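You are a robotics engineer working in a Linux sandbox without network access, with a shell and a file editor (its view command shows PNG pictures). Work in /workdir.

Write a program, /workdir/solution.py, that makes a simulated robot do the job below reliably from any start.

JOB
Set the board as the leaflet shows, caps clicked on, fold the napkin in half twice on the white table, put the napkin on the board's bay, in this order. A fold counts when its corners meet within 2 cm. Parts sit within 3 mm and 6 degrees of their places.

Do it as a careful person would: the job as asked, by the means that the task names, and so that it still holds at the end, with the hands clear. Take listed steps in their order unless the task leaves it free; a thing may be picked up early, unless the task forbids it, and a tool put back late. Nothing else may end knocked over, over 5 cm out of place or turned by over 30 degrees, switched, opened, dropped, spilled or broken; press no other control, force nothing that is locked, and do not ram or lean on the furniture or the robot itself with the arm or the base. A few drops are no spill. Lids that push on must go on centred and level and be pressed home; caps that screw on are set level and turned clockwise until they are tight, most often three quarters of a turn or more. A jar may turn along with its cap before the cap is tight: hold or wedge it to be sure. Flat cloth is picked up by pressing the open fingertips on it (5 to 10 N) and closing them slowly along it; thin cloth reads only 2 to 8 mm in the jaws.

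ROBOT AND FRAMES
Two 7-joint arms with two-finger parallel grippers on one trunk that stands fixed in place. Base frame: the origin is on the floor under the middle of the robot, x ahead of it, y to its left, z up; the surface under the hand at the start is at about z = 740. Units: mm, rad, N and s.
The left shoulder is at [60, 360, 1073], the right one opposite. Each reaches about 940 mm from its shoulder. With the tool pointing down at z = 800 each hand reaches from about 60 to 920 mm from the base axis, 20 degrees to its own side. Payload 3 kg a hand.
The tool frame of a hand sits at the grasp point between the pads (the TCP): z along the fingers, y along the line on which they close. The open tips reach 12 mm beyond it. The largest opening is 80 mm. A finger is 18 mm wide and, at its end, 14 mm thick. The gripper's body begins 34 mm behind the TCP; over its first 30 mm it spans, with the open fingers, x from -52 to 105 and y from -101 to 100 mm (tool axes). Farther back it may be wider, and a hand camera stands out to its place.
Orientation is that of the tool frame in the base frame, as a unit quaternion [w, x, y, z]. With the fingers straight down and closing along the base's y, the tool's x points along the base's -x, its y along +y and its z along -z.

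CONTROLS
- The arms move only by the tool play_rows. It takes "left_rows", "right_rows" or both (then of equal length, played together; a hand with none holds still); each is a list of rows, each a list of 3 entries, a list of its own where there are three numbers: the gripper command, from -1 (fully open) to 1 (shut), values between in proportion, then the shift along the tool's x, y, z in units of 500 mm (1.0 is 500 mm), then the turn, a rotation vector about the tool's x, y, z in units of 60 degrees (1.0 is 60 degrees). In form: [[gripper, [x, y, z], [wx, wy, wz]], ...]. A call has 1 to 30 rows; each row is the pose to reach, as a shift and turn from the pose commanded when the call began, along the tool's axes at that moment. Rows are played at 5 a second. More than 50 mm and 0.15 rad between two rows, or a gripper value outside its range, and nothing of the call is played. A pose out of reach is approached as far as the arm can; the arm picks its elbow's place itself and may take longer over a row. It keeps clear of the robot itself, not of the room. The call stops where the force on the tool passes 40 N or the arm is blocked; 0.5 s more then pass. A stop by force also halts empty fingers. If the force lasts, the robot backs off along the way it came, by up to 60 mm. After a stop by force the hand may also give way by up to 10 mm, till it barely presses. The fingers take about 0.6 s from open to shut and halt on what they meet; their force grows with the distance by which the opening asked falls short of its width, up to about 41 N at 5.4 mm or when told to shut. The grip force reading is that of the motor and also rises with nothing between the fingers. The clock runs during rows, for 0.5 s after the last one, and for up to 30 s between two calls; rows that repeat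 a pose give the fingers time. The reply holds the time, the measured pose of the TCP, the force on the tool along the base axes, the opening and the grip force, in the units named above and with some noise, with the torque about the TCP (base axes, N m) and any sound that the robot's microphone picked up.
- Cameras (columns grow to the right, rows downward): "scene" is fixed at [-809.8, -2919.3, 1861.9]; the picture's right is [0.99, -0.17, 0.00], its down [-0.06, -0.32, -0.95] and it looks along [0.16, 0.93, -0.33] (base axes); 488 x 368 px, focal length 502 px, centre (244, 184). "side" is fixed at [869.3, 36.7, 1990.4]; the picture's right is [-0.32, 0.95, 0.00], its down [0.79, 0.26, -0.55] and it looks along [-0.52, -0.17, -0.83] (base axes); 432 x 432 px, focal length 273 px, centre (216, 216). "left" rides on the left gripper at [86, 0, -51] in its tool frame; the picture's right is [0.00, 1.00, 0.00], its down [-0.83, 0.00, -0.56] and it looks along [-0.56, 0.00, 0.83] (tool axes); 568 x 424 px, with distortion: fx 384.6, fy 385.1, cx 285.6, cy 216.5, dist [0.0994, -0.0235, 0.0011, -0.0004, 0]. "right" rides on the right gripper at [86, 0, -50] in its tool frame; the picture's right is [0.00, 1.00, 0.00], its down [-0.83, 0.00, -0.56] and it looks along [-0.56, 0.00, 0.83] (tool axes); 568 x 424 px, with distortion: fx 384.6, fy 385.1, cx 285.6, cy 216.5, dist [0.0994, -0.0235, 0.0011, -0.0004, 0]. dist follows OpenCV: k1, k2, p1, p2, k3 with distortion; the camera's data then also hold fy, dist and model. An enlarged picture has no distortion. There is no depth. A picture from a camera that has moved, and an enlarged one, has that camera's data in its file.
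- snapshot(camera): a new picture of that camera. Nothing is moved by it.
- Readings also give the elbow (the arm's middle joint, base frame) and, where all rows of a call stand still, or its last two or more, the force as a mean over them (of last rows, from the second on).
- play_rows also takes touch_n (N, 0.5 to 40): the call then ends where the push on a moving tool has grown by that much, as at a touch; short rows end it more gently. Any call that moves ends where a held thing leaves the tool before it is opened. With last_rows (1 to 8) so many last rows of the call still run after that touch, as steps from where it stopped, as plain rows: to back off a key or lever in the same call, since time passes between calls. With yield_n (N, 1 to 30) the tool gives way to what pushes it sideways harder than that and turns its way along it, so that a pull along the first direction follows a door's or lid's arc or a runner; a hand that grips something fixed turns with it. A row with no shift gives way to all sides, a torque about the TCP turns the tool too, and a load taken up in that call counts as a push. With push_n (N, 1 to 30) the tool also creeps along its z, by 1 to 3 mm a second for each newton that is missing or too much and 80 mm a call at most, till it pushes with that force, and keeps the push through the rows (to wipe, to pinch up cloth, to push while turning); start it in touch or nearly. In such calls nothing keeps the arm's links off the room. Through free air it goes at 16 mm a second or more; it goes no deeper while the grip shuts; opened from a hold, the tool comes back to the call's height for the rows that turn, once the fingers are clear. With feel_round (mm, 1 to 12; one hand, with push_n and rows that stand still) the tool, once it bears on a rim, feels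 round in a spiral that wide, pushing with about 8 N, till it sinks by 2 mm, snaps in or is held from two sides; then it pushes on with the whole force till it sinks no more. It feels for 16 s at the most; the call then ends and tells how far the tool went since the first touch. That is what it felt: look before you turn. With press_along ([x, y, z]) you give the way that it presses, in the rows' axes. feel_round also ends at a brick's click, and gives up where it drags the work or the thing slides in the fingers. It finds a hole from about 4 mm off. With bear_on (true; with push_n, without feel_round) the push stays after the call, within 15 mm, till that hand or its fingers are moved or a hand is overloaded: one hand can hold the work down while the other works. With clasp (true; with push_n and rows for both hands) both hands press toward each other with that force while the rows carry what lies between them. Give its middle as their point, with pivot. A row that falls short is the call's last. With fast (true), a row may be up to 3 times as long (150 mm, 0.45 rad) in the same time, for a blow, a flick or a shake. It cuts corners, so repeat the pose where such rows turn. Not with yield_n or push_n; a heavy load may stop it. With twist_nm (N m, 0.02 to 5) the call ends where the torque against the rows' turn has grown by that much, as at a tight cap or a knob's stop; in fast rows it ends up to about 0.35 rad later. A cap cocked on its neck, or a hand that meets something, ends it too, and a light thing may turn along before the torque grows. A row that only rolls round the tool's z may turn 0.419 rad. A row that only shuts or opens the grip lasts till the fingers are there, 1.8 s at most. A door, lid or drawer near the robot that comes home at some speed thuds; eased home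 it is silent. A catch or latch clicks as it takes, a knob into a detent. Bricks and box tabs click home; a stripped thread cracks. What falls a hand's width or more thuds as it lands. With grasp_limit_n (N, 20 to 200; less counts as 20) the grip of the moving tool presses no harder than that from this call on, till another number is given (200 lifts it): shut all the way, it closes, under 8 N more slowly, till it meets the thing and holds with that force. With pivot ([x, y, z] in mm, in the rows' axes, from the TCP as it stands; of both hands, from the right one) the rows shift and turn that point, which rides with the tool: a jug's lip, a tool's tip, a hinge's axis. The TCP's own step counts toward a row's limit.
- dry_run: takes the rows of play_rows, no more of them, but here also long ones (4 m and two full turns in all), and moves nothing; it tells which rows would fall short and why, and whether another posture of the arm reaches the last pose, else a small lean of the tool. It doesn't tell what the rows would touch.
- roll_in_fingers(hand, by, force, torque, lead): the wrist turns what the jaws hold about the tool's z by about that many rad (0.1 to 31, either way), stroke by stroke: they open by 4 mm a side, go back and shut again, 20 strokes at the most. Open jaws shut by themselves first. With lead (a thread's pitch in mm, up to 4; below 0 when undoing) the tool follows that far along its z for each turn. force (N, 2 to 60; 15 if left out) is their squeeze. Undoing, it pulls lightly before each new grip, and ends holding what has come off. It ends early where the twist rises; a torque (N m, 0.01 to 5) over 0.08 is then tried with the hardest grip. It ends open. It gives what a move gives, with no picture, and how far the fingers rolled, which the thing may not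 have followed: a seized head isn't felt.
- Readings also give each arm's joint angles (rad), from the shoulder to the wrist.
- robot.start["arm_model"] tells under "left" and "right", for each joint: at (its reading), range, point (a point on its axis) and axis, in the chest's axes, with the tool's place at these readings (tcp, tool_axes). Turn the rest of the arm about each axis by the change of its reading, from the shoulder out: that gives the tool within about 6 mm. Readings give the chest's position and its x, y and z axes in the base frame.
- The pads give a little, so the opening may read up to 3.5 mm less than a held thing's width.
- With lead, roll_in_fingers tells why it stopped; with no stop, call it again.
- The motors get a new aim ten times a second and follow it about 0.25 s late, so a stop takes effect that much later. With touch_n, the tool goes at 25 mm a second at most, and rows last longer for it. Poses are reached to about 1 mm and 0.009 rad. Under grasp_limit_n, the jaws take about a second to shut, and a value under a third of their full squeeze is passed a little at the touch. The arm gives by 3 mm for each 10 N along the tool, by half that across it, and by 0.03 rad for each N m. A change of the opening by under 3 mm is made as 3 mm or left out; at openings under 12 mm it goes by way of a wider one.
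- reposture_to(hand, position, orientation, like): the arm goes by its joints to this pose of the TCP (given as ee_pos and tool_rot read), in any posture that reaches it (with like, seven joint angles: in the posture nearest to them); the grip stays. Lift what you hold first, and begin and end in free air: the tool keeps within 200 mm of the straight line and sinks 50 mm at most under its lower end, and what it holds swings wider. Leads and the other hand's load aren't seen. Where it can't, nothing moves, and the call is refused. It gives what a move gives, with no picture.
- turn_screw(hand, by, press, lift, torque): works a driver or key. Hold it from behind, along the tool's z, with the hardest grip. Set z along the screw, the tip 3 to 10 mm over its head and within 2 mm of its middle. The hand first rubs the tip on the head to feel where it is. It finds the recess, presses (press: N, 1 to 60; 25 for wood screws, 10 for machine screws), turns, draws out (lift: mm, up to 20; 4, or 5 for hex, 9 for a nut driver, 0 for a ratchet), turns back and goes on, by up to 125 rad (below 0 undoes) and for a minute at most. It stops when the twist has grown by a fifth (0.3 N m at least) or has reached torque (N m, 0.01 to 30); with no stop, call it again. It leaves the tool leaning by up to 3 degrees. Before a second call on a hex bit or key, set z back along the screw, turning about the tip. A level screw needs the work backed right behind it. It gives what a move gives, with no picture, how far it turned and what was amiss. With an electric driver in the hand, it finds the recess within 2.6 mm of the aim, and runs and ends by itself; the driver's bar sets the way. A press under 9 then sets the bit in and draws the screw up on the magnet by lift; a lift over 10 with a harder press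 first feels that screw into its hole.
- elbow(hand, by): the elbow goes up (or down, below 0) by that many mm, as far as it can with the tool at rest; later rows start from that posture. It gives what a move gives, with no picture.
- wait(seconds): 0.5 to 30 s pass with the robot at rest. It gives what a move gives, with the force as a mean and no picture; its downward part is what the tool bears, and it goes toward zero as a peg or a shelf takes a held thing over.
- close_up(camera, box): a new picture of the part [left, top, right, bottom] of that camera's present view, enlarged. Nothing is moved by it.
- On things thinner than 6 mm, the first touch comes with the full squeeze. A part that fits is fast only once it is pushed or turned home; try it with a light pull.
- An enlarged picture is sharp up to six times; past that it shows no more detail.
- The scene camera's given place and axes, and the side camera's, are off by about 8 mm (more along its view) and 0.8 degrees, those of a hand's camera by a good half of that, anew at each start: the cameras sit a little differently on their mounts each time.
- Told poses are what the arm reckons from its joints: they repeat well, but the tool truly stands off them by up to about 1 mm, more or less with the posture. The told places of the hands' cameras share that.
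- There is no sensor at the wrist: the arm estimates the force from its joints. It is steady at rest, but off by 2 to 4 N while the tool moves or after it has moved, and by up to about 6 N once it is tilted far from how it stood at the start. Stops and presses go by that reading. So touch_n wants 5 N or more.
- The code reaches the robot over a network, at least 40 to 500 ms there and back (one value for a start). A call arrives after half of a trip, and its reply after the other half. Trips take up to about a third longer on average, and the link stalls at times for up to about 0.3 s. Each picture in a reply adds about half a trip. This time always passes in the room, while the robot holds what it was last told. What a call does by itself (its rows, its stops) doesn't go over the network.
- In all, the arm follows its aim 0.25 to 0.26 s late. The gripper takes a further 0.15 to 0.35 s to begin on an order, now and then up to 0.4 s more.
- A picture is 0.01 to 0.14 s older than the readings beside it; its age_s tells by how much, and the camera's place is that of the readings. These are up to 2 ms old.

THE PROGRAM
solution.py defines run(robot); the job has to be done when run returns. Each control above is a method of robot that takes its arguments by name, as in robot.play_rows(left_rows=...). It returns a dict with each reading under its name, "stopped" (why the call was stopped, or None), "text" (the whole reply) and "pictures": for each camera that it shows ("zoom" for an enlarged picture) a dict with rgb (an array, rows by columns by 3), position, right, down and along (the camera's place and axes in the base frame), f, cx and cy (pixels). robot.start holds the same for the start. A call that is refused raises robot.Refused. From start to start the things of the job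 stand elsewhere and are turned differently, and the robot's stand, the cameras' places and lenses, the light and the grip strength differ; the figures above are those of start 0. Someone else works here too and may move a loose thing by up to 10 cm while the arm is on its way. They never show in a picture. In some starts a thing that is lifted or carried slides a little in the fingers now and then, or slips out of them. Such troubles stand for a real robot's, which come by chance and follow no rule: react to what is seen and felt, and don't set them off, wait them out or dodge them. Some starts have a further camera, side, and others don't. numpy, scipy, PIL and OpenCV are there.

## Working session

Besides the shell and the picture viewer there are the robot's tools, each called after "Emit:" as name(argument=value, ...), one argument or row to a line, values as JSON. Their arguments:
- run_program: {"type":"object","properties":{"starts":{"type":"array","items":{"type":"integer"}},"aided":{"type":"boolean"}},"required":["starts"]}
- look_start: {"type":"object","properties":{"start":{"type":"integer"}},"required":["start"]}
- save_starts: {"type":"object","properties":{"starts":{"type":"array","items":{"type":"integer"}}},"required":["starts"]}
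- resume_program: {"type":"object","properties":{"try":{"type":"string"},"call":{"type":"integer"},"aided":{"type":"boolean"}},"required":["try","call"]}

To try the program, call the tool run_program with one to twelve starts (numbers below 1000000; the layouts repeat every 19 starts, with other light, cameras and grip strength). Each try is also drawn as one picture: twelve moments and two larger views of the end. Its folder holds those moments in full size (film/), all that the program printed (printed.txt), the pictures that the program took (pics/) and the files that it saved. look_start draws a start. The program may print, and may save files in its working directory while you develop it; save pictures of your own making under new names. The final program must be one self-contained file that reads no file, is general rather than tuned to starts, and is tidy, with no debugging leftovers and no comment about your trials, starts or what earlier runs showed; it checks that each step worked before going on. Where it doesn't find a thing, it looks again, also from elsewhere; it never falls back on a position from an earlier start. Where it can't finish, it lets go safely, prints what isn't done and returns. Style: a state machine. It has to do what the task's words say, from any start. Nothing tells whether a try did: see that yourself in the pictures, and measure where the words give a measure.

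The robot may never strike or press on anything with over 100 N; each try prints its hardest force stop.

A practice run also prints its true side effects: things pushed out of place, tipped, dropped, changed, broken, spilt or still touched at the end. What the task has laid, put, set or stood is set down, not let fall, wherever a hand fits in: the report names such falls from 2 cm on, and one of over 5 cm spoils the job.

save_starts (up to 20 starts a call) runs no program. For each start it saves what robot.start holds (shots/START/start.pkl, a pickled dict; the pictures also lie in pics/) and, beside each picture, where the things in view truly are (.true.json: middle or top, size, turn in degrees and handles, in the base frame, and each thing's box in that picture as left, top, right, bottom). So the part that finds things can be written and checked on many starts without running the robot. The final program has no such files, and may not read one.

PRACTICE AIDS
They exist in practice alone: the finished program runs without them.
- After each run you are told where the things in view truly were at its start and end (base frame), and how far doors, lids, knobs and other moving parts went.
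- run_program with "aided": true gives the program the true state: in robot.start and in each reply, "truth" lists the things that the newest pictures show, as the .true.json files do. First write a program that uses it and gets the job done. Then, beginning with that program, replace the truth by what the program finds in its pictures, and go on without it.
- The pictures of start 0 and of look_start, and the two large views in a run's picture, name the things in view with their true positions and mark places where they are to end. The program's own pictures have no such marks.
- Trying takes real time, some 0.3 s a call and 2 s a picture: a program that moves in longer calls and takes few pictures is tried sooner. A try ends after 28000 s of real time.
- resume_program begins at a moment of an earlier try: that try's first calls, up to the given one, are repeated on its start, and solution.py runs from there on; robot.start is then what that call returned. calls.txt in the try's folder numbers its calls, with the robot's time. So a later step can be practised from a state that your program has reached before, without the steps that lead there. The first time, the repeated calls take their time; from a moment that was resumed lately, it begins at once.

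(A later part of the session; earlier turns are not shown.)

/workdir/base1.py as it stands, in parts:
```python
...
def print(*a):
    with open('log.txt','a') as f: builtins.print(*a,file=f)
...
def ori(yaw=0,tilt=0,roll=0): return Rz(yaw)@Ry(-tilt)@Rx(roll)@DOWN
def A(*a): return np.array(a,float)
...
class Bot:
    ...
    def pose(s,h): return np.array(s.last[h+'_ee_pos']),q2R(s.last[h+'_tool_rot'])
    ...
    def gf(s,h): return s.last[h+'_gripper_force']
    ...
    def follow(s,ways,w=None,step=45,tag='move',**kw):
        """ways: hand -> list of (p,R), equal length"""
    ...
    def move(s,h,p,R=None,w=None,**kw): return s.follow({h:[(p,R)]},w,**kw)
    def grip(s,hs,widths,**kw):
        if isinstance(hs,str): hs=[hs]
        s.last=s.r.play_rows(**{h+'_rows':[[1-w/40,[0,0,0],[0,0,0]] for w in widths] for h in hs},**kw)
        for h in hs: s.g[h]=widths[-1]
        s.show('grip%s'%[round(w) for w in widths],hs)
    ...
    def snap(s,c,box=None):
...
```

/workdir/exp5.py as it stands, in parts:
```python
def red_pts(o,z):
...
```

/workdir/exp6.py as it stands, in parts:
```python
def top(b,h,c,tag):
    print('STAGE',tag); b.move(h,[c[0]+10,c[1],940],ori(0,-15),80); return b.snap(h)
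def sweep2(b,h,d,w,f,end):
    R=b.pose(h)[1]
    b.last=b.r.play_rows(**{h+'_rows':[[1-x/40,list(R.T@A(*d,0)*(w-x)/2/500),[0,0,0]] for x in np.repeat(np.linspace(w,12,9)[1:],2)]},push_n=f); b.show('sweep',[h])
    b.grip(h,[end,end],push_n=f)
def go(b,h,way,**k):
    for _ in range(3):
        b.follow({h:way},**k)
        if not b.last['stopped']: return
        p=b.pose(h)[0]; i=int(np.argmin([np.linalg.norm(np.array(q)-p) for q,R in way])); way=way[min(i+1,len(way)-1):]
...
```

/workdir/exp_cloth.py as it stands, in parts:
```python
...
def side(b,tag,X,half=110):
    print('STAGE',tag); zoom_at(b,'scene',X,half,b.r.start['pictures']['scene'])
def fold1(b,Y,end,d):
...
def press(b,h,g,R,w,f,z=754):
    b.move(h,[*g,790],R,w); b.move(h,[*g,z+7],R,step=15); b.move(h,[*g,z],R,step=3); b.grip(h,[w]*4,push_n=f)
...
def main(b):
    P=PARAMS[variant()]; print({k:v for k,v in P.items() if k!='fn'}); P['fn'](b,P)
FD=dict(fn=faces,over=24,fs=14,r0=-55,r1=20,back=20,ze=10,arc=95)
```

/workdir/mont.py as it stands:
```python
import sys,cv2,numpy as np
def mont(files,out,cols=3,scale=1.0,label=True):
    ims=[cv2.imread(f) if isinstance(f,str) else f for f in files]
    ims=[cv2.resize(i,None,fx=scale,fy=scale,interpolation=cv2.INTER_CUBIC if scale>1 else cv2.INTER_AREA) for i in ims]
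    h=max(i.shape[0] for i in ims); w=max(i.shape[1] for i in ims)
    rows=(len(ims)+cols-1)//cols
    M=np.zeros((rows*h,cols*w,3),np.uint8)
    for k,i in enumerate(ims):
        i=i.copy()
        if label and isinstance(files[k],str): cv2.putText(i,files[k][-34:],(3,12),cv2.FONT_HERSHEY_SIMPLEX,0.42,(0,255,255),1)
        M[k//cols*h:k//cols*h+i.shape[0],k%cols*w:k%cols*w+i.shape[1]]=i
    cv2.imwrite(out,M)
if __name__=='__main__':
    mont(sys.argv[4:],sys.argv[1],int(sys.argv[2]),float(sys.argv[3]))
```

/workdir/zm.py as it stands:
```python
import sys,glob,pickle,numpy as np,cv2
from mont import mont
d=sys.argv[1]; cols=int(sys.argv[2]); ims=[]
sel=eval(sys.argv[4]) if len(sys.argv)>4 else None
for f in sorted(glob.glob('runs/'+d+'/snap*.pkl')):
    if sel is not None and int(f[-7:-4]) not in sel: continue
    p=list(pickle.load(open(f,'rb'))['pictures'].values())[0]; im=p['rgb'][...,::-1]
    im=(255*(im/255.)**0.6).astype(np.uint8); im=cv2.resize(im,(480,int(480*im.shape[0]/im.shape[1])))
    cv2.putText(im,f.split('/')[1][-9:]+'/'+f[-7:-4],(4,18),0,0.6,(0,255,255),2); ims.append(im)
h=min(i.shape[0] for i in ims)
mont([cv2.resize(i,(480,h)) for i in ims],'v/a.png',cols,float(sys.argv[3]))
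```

```bash
cd /workdir; python cl.py 024 0.5 | grep -v "^  !!.*left the tool" | sed 's/^{.*d.: \(-*1\), .side/{d \1 side/' | cut -c1-150
```

```text
== runs/024_start323
{d 1 side': -1, 'w': 54, 'f': 8, 'roll': 1.5, 'across': 62, 'end': 4, 'over': 2, 'arc': 0.9, 'ze': 766, 'flip': 0, 'wr': 48, 'ins': 34, 'zt': 792}
  fold1       [[408,263,742],[407,3,743],[411,2,741],[415,259,741]] 755.0 0.53 spread 261 | 79.9/0.1 79.9/0.1
     dT [-2. 15.  0.] dF [-0.2  1.4  5.8] z 753.3
  pinch       [[406,256,741],[436,12,757],[438,13,743],[415,256,741]] 764.0 0.46 spread 246 | 4.3/9.7
  laid        [[406,258,742],[417,221,763],[419,219,760],[415,256,741]] 778.0 0.23 spread 45 | 3.2/38.7
  fold2       [[406,258,742],[424,293,741],[422,273,753],[415,256,741]] 762.0 0.3 spread 39 | 79.9/0.1
  ironed      [[407,257,742],[425,293,741],[422,275,748],[415,256,741]] 761.0 0.3 spread 40 | 79.9/0.1
   front 138 x 471 len [-119. -155. -137. -118.]
  drag        [[378,-99,755],[390,-63,761],[387,-83,759],[385,-98,754]] 804.0 0.27 spread 38 | 3.2/12.2
  bay [ 515. -160.] [[377,-109,755],[390,-73,754],[385,-91,759],[385,-113,754]] 777.0 0.3 spread 40 | 79.9/0.0
== runs/024_start328
{d 1 side': -1, 'w': 54, 'f': 8, 'roll': 0, 'across': 62, 'end': 4, 'over': 2, 'arc': 0.9, 'ze': 766, 'flip': 0, 'wr': 48, 'ins': 34, 'zt': 792}
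  fold1       [[456,260,742],[459,0,743],[465,-1,741],[463,255,741]] 754.0 0.54 spread 261 | 80.0/0.1 80.0/0.1
     dT [10. 13.  7.] dF [-1.5  1.9  6.4] z 753.9
  pinch       [[456,255,742],[477,32,768],[485,23,758],[464,252,741]] 779.0 0.45 spread 234 | 7.9/17.7
  laid        [[451,256,742],[468,228,769],[472,215,765],[459,251,741]] 795.0 0.22 spread 51 | 4.1/4.3
  fold2       [[451,256,742],[456,227,749],[464,216,749],[458,251,741]] 776.0 0.22 spread 43 | 80.0/0.2
  ironed      [[451,256,742],[449,214,741],[458,207,744],[458,251,741]] 771.0 0.23 spread 50 | 80.0/0.1
   front 157 x 522 len [-99. -57. -50. -94.]
  drag        [[419,-34,756],[419,-97,765],[425,-94,766],[425,-39,757]] 799.0 0.21 spread 64 | 1.7/35.2
  bay [ 565. -160.] [[413,-57,767],[420,-111,754],[425,-114,755],[420,-61,764]] 788.0 0.21 spread 59 | 79.7/0.1
== runs/024_start329
{d 1 side': -1, 'w': 54, 'f': 8, 'roll': 1.5, 'across': 62, 'end': 4, 'over': -2, 'arc': 0.9, 'ze': 766, 'flip': 30, 'wr': 48, 'ins': 34, 'zt': 792}
  fold1       [[456,213,742],[458,-48,743],[459,-47,741],[465,212,741]] 752.0 0.54 spread 261 | 80.0/0.0 80.0/0.1
     dT [-20.   0.   0.] dF [-1.5  0.9  7.3] z 752.5
  pinch       [[455,215,741],[475,-38,750],[475,-35,741],[464,215,741]] 762.0 0.49 spread 254 | 5.4/7.0
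  laid        [[455,217,742],[467,145,763],[470,142,754],[463,215,741]] 768.0 0.28 spread 77 | 5.1/6.3
  fold2       [[455,227,742],[466,222,743],[467,211,754],[464,225,741]] 761.0 0.28 spread 23 | 80.0/0.0
  ironed      [[455,227,742],[466,222,743],[467,212,751],[464,225,741]] 761.0 0.28 spread 21 | 80.0/0.0
   front 98 x 514 len [-129. -124. -114. -127.]
  drag        [[444,-109,765],[453,-126,758],[454,-134,764],[452,-110,764]] 798.0 0.26 spread 27 | 4.0/8.8
  bay [ 565. -210.] [[445,-123,754],[454,-141,756],[455,-149,764],[453,-122,754]] 779.0 0.28 spread 30 | 80.0/0.1
== runs/024_start340
{d 1 side': -1, 'w': 54, 'f': 8, 'roll': 0.7, 'across': 75, 'end': 4, 'over': 2, 'arc': 0.9, 'ze': 766, 'flip': 0, 'wr': 48, 'ins': 34, 'zt': 792}
  fold1       [[407,212,742],[408,-48,743],[411,-48,741],[414,210,741]] 752.0 0.54 spread 260 | 79.6/0.1 80.0/0.0
     dT [-24.   4. -15.] dF [-1.5  3.8  8. ] z 753.4
  pinch       [[407,204,741],[431,-46,743],[441,-39,741],[415,203,741]] 768.0 0.45 spread 251 | 3.9/0.8
  laid        [[407,204,741],[419,145,757],[432,149,756],[415,203,741]] 780.0 0.23 spread 62 | 3.9/0.8
  fold2       [[407,204,742],[416,236,741],[431,222,753],[415,203,741]] 771.0 0.29 spread 33 | 80.0/0.1
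  ironed      [[407,204,742],[416,235,741],[424,223,747],[415,203,741]] 757.0 0.29 spread 32 | 80.0/0.0
   front 90 x 474 len [-114. -145. -133. -113.]
  drag        [[400,-124,754],[423,-99,767],[416,-118,761],[407,-122,754]] 804.0 0.24 spread 36 | 2.9/4.8
  bay [ 515. -210.] [[400,-134,755],[425,-113,764],[416,-127,758],[409,-130,754]] 786.0 0.27 spread 34 | 80.0/0.0
== runs/024_start342
{d 1 side': 1, 'w': 54, 'f': 8, 'roll': 1.5, 'across': 62, 'end': 4, 'over': 2, 'arc': 0.9, 'ze': 766, 'flip': 0, 'wr': 48, 'ins': 34, 'zt': 792}
  fold1       [[409,261,742],[408,1,743],[413,2,741],[416,258,741]] 754.0 0.53 spread 260 | 79.9/0.1 79.9/0.1
     dT [ 17. -10.  21.] dF [-2.9 -0.1  7.1] z 753.1
  pinch       [[458,201,784],[408,5,743],[413,4,741],[457,239,764]] 784.0 0.46 spread 240 | 10.0/24.1
  laid        [[443,19,777],[408,5,743],[413,4,741],[390,166,741]] 778.0 0.35 spread 164 | 9.6/20.7
  fold2       [[439,3,743],[408,5,743],[413,4,741],[392,176,741]] 772.0 0.36 spread 179 | 79.9/0.1
  ironed      [[440,3,743],[408,5,743],[413,3,741],[392,176,741]] 772.0 0.36 spread 180 | 79.9/0.1
  turned      [[506,211,743],[538,208,743],[533,210,741],[549,33,741]] 764.0 0.36 spread 183 | 79.9/0.1
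   front 37 x 483 len [-174. -171. -173.    4.]
  drag        [[482,-33,761],[506,-35,763],[502,-36,756],[505,-203,793]] 800.0 0.32 spread 175 | 1.9/33.3
  bay [ 515. -160.] [[479,-46,766],[503,-49,767],[499,-49,764],[506,-237,754]] 779.0 0.35 spread 193 | 79.9/0.0
== runs/024_start347
{d -1 side': 1, 'w': 54, 'f': 8, 'roll': 1.5, 'across': 62, 'end': 4, 'over': 2, 'arc': 0.9, 'ze': 766, 'flip': 0, 'wr': 48, 'ins': 34, 'zt': 792}
  fold1       [[560,266,741],[563,5,741],[564,5,742],[556,264,742]] 757.0 0.53 spread 261 | 79.9/0.1 79.9/0.0
     dT [7. 0. 0.] dF [-2.2  1.   7.4] z 753.3
  pinch       [[558,241,744],[563,8,741],[564,7,742],[550,242,764]] 765.0 0.46 spread 236 | 6.0/6.6
  laid        [[561,61,744],[564,9,741],[565,9,742],[557,66,756]] 776.0 0.27 spread 59 | 5.5/4.7
  fold2       [[567,9,757],[564,9,741],[565,9,742],[561,-2,741]] 761.0 0.27 spread 20 | 79.9/0.0
  ironed      [[565,4,748],[564,9,741],[565,9,742],[562,-2,741]] 761.0 0.28 spread 11 | 79.9/0.0
  turned      [[445,128,749],[449,124,741],[447,124,742],[451,134,741]] 761.0 0.27 spread 12 | 79.9/0.1
   front 4 x 507 len [-124. -120. -120. -130.]
  drag        [[420,-92,759],[438,-69,754],[437,-69,754],[439,-62,763]] 798.0 0.25 spread 36 | 10.6/27.4
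  bay [ 565. -160.] [[420,-108,756],[438,-86,754],[437,-87,754],[439,-78,754]] 776.0 0.28 spread 36 | 79.7/0.1
== runs/024_start348
{d -1 side': 1, 'w': 54, 'f': 8, 'roll': 1.5, 'across': 62, 'end': 4, 'over': -2, 'arc': 0.9, 'ze': 766, 'flip': 30, 'wr': 48, 'ins': 34, 'zt': 792}
  fold1       [[562,210,741],[558,-50,741],[564,-49,742],[557,211,742]] 757.0 0.54 spread 261 | 79.6/0.1 79.9/0.0
     dT [ 33. -15.  13.] dF [-2.9 -0.2  8.3] z 752.6
  pinch       [[554,191,745],[558,-47,741],[563,-46,742],[547,189,765]] 766.0 0.48 spread 238 | 5.4/9.3
  !! move t=53.9 r=166 stopped in row 24 (left hand): the force on the tool passed its limit at 40 N (the readings are from after the stop); the comma
  laid        [[558,21,768],[558,-49,741],[564,-48,742],[555,18,783]] 794.0 0.29 spread 79 | 5.1/6.8
  fold2       [[559,-33,750],[558,-49,741],[564,-48,741],[553,-43,742]] 762.0 0.29 spread 18 | 79.9/0.0
  ironed      [[560,-34,745],[558,-49,741],[564,-48,741],[553,-43,742]] 762.0 0.29 spread 16 | 79.9/0.1
  turned      [[444,73,745],[450,88,741],[444,88,741],[452,82,742]] 765.0 0.28 spread 17 | 79.9/0.0
   front -46 x 502 len [-119. -134. -134. -128.]
  drag        [[434,-139,760],[446,-111,764],[441,-113,763],[443,-133,757]] 795.0 0.27 spread 31 | 2.7/42.1
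  bay [ 565. -210.] [[435,-155,762],[448,-124,754],[443,-126,755],[445,-148,755]] 776.0 0.29 spread 35 | 79.9/0.0
== runs/024_start359
{d -1 side': 1, 'w': 50, 'f': 8, 'roll': 0.7, 'across': 62, 'end': 4, 'over': 2, 'arc': 0.9, 'ze': 766, 'flip': 0, 'wr': 48, 'ins': 34, 'zt': 792}
  fold1       [[515,208,741],[510,-52,741],[513,-52,741],[510,208,742]] 757.0 0.54 spread 260 | 79.8/0.1 80.0/0.0
     dT [-12.   6. -11.] dF [-1.8  0.7  8.1] z 753.6
  pinch       [[506,190,743],[510,-50,741],[513,-50,742],[498,195,763]] 765.0 0.49 spread 246 | 5.5/5.3
  laid        [[508,0,746],[510,-49,741],[513,-48,741],[504,7,757]] 778.0 0.26 spread 59 | 5.3/5.7
  fold2       [[511,-55,754],[510,-49,741],[513,-48,741],[506,-63,741]] 761.0 0.27 spread 17 | 80.0/0.0
  ironed      [[512,-56,744],[510,-49,741],[513,-48,742],[507,-63,741]] 761.0 0.27 spread 16 | 80.0/0.2
  turned      [[393,73,747],[397,66,741],[394,65,741],[400,79,741]] 760.0 0.27 spread 15 | 80.0/0.1
   front -56 x 451 len [-129. -122. -121. -135.]
  drag        [[375,-143,757],[388,-125,754],[387,-126,754],[392,-117,755]] 800.0 0.25 spread 31 | 3.0/4.1
  bay [ 515. -210.] [[375,-158,756],[387,-142,754],[386,-143,754],[391,-133,754]] 775.0 0.28 spread 30 | 80.0/0.1
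```

View /workdir/v/a.png

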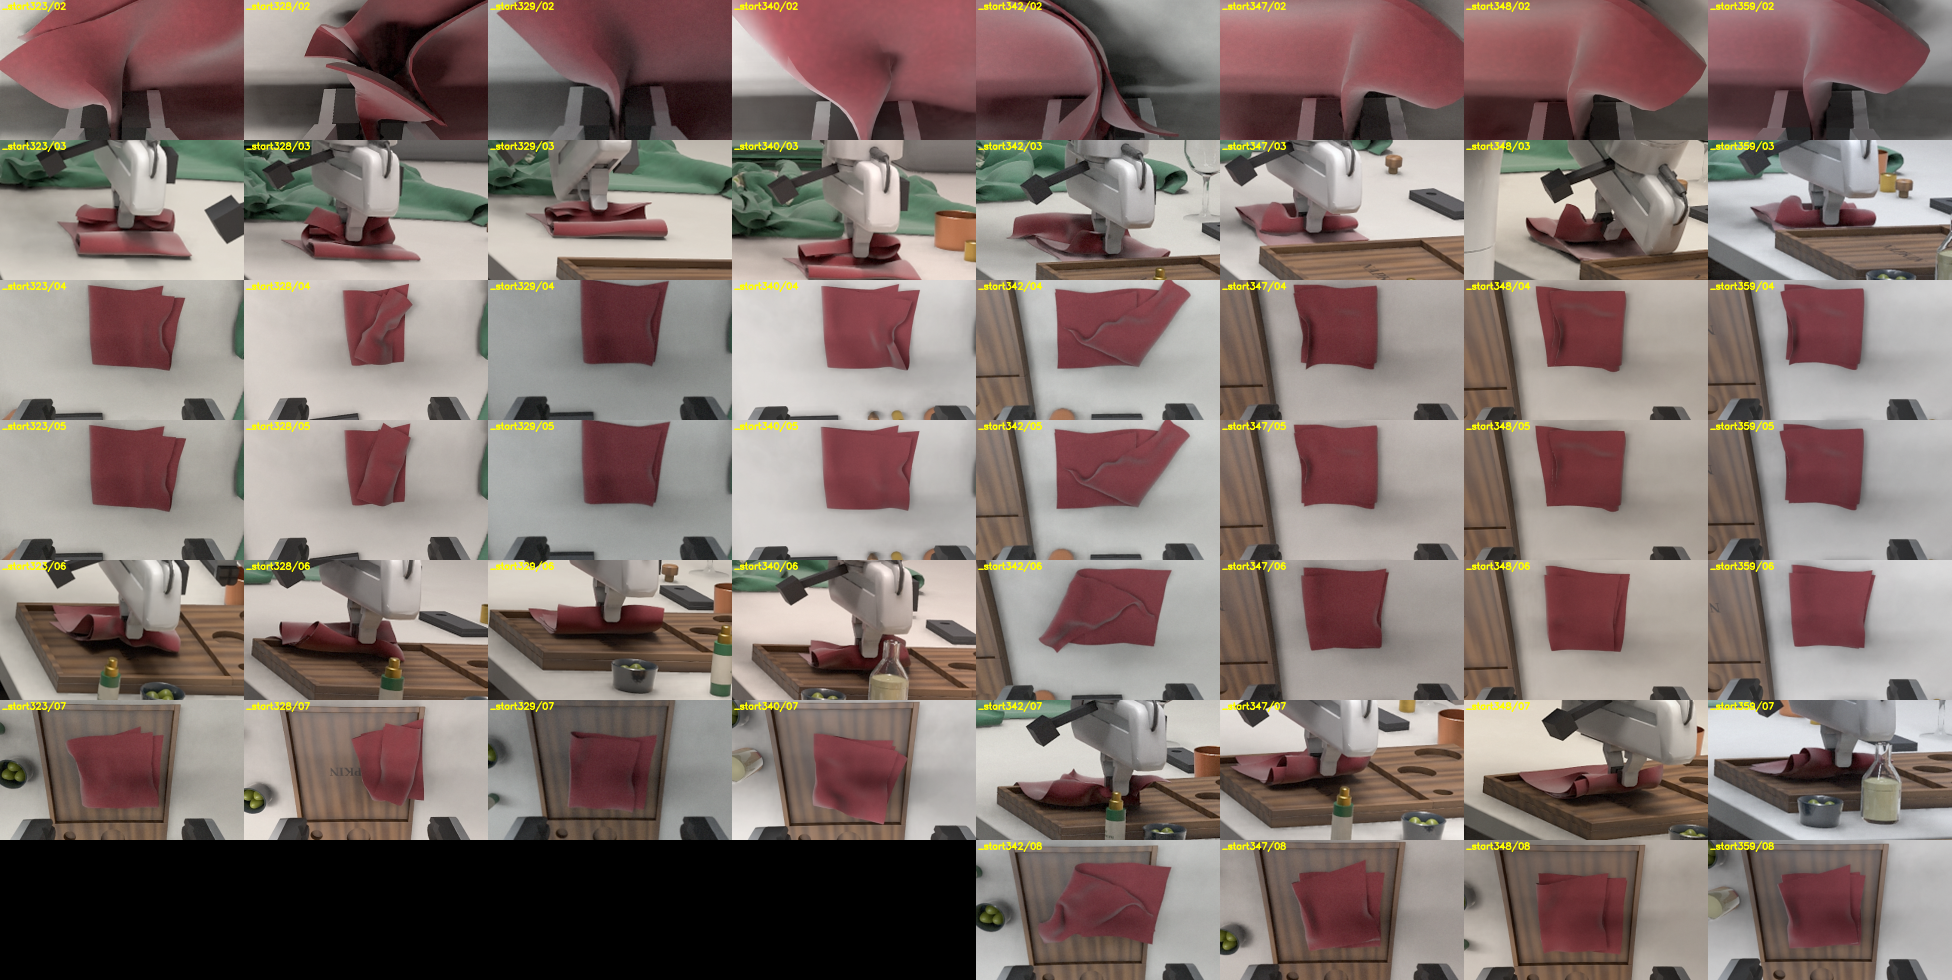

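```bash
cd /workdir
grep -n "STAGE\|snap" runs/024_start347/log.txt | cut -c1-60; cat runs/024_start347/calls.txt | tail -22; sed -n '/STAGE turned/,$p' runs/024_start347/log.txt | cut -c1-170; python zm.py 024_start347 3 1.0 "range(3,9)"
```

```text
13:STAGE fold1
15:   snap 1 left [[560, 266, 741], [563, 5, 741], [564, 5, 
24:STAGE pinch
25:   snap 2 left [[558, 241, 744], [563, 8, 741], [564, 7, 
27:STAGE laid
28:   snap 3 scene [[561, 61, 744], [564, 9, 741], [565, 9, 
31:STAGE fold2
33:   snap 4 left [[567, 9, 757], [564, 9, 741], [565, 9, 74
38:STAGE ironed
40:   snap 5 left [[565, 4, 748], [564, 9, 741], [565, 9, 74
49:STAGE turned
51:   snap 6 left [[445, 128, 749], [449, 124, 741], [447, 1
60:STAGE drag
61:   snap 7 scene [[420, -92, 759], [438, -69, 754], [437, 
66:STAGE bay [ 565. -160.]
67:   snap 8 left [[420, -108, 756], [438, -86, 754], [437, 
35 86.2 s play_rows
36 87.5 s play_rows
37 89.0 s play_rows
38 90.8 s play_rows
39 94.2 s play_rows
40 97.5 s play_rows
41 98.8 s play_rows
42 102.1 s play_rows
43 102.5 s snapshot
44 104.5 s play_rows
45 105.8 s play_rows
46 107.3 s play_rows
47 109.0 s play_rows
48 113.1 s play_rows
49 115.3 s play_rows
50 121.3 s play_rows
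51 121.6 s close_up
52 123.8 s play_rows
53 126.1 s play_rows
54 128.0 s play_rows
55 129.5 s play_rows
56 129.9 s snapshot
STAGE turned
move t=102.1 r=301  l [514.8, 65.8, 939.9] F=[0.1, -1.0, -1.0] w=79.9 gf=0.1
   snap 6 left [[445, 128, 749], [449, 124, 741], [447, 124, 742], [451, 134, 741]] 761.0 0.27
front 4 x 507 len [-124. -120. -120. -130.]
move t=104.5 r=305  l [507.7, 12.7, 791.1] F=[-0.3, -0.8, -0.4] w=48.0 gf=0.0
move t=105.8 r=309  l [506.9, 13.5, 762.8] F=[0.2, -0.8, -0.2] w=48.0 gf=0.0
move t=107.3 r=313  l [507.2, 14.4, 755.9] F=[0.1, -0.8, -0.6] w=48.0 gf=0.2
grip[48, 48, 48, 48] t=109.0 r=322  l [507.5, 13.8, 754.5] F=[-2.2, 0.6, 6.8] w=48.2 gf=0.5
sweep t=113.1 r=344  l [508.0, 30.7, 754.4] F=[-0.6, -1.8, 5.5] w=13.6 gf=6.5
grip[0, 0] t=115.3 r=357  l [508.0, 30.9, 754.4] F=[-1.5, -1.6, 6.5] w=10.9 gf=27.6
move t=121.3 r=384  l [499.0, -173.4, 787.7] F=[-0.5, 0.6, -1.5] w=10.6 gf=27.4
STAGE drag
   snap 7 scene [[420, -92, 759], [438, -69, 754], [437, -69, 754], [439, -62, 763]] 798.0 0.25
move t=123.8 r=398  l [500.2, -194.5, 773.1] F=[0.5, 0.5, 0.3] w=10.6 gf=26.7
grip[20, 40, 40] t=126.1 r=407  l [500.2, -194.7, 772.9] F=[0.5, 0.3, 0.4] w=39.8 gf=0.1
move t=128.0 r=410  l [500.2, -195.2, 862.9] F=[0.5, -0.2, -1.3] w=39.8 gf=0.1
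move t=129.5 r=412  l [474.7, -140.9, 939.9] F=[1.3, -0.7, -0.2] w=79.7 gf=0.1
STAGE bay [ 565. -160.]
   snap 8 left [[420, -108, 756], [438, -86, 754], [437, -87, 754], [439, -78, 754]] 776.0 0.28
```

View /workdir/v/a.png

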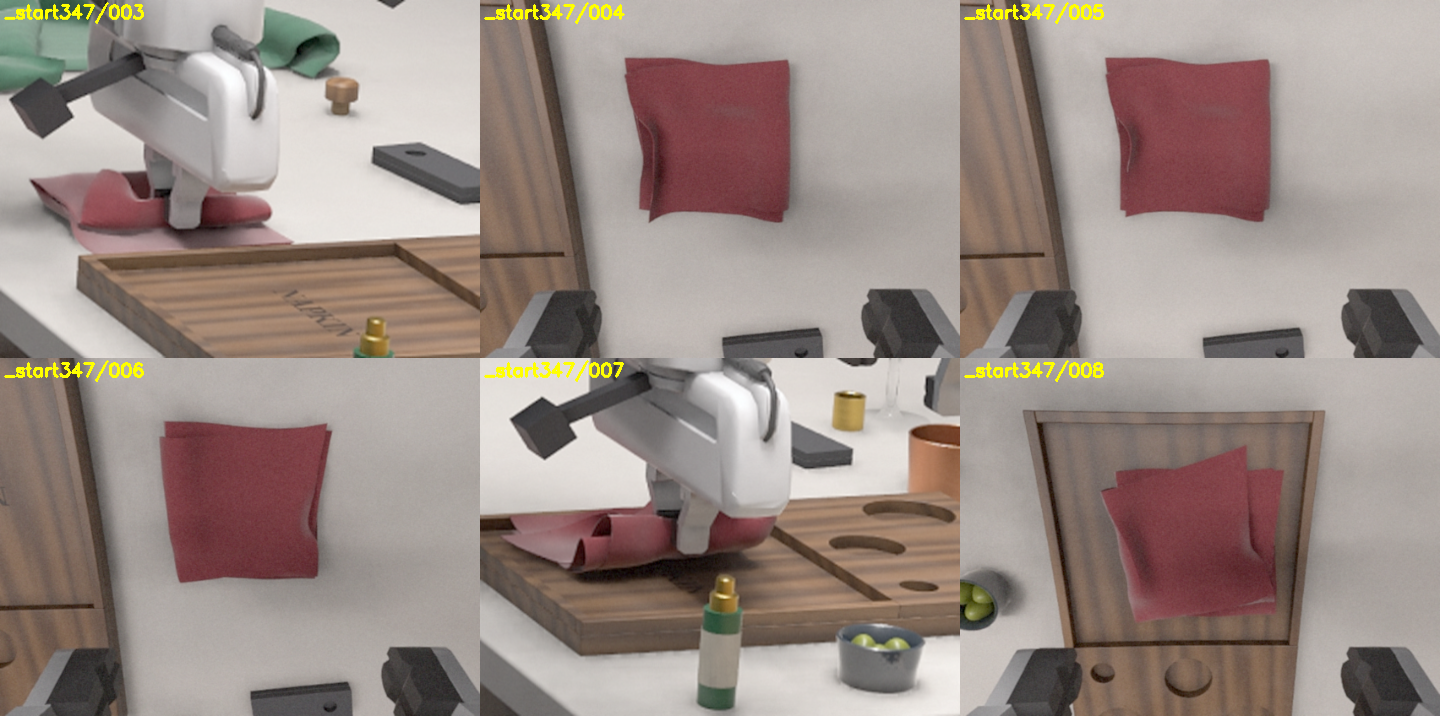

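```bash
cd /workdir; cat > exp7.py <<'E'
def fold2(b,P):
    B,C=fold1(b,0,A(-115,290),-1); h='left'; b.move('right',[420,-560,1000],ori(0))
    o=np.argsort(C[:,1]); near=C[o[2:]].mean(0); far=C[o[:2]].mean(0); u=(near-far)/np.linalg.norm(near-far); ex=A(u[1],-u[0]); yaw=np.degrees(np.arctan2(ex[1],ex[0]))
    w=P['w']; f=P['f']; R=ori(yaw,0,-P['roll']); g=near-ex*P['across']+u*(5-w/2)
    press(b,h,g,R,w,f,753); sweep2(b,h,-u,w,f,P['end']); print('  held',b.w(h),b.gf(h))
    p=b.pose(h)[0]; a=(near-p[:2])@u; run=260-2*a+P['over']
    way=[([*(p[:2]-u*run*(1-np.cos(np.pi*t))/2),754+P['arc']*(130-a)*np.sin(np.pi*t)+(P['ze']-754)*t],ori(yaw)) for t in np.linspace(0,1,25)[1:]]
    go(b,h,way); b.grip(h,[20,40,40]); b.move(h,b.pose(h)[0]+A(0,0,70),step=20)
    k=far+u*16-ex*14
    if P['iron']:
        b.move(h,[*k,800],ori(yaw-90),30); b.move(h,[*k,757],step=8); b.grip(h,[30]*4,push_n=5); b.move(h,[*k,820],step=8)
    c=far-ex*60+u*62
    top(b,h,c,'fold2'); return B,c
def turn(b,h,k,by):
    b.move(h,[*k,820],ori(-by/2),60); press(b,h,k,ori(-by/2),60,8,757)
    for y in ((0,90) if by==180 else (by/2,)): b.follow({h:[(b.pose(h)[0],ori(y))]},push_n=8)
    b.move(h,[*k,830])
def planz(b,P):
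    B,c=fold2(b,P); h='left'
    if P['turn']: turn(b,h,c,P['turn'])
    X=red_pts(top(b,h,c,'turned'),745); C=b.C()
    x=np.median(X[:,0]); front=np.percentile(X[abs(X[:,0]-x)<20,1],0.2); back=np.percentile(X[:,1],99); m=X[:,1]<front+35; x=(np.percentile(X[m,0],1)+np.percentile(X[m,0],99))/2+P['dx']
    print('front %.0f x %.0f len'%(front,x),(front-C[:,1]).round())
    w=P['wr']; R=ori(0,0,P['rr']); press(b,h,A(x,front+P['ins']-w/2),R,w,P['fr'],756); print('STAGE press'); b.snap(h,[100,200,470,424])
    sweep2(b,h,A(0,1),w,P['fr'],P['er']); print('STAGE swept'); b.snap(h,[100,200,470,424])
    p=b.pose(h)[0]; L=back-p[1]; e=A(B[0]-65+P['dx'],B[1]+62-L); zt=P['zt']
    go(b,h,[([p[0],p[1]-15,zt],ori(0)),([e[0],e[1]+20,zt],ori(0))],step=10); side(b,'drag',[*e+A(0,50),770])
    go(b,h,[([*e,772],ori(0))],step=6); b.grip(h,[20,40,40]); b.move(h,b.pose(h)[0]+A(0,0,90),step=20)
    b.move(h,[B[0]-90,B[1]+20,940],ori(0,-15),80); print('STAGE bay'); b.snap(h)
E
cat > par.py <<'E'
Z=dict(fn=planz,w=53,f=8,roll=1.2,across=62,end=4,over=1,arc=0.9,ze=766,iron=1,turn=180,wr=48,ins=34,fr=18,rr=0,er=4,zt=792,dx=0)
O={**Z,'turn':0,'wr':56,'ins':50,'rr':3,'er':8,'fr':12}
S={**Z,'turn':90,'wr':54,'ins':46,'rr':2,'er':6}
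PARAMS={361:Z,366:{**Z,'ins':46,'wr':60},367:{**Z,'ins':24,'wr':38},378:{**Z,'ins':40,'wr':54,'fr':28},380:{**Z,'ins':58,'wr':72},385:O,386:{**O,'fr':22},397:{**O,'wr':66,'ins':60},399:S,404:{**S,'wr':42,'ins':34},405:{**Z,'iron':0,'dx':-30,'ins':46,'wr':60},416:{**O,'iron':0,'dx':30}}
E
sed -i "s/print({k:v for k,v in P.items() if k!='fn'})/print({k:v for k,v in P.items() if k!='fn' and v!=Z.get(k)})/" exp_cloth.py
cat base1.py exp_cloth.py exp5.py exp6.py exp7.py par.py > solution.py
```

```text
(no output)
```

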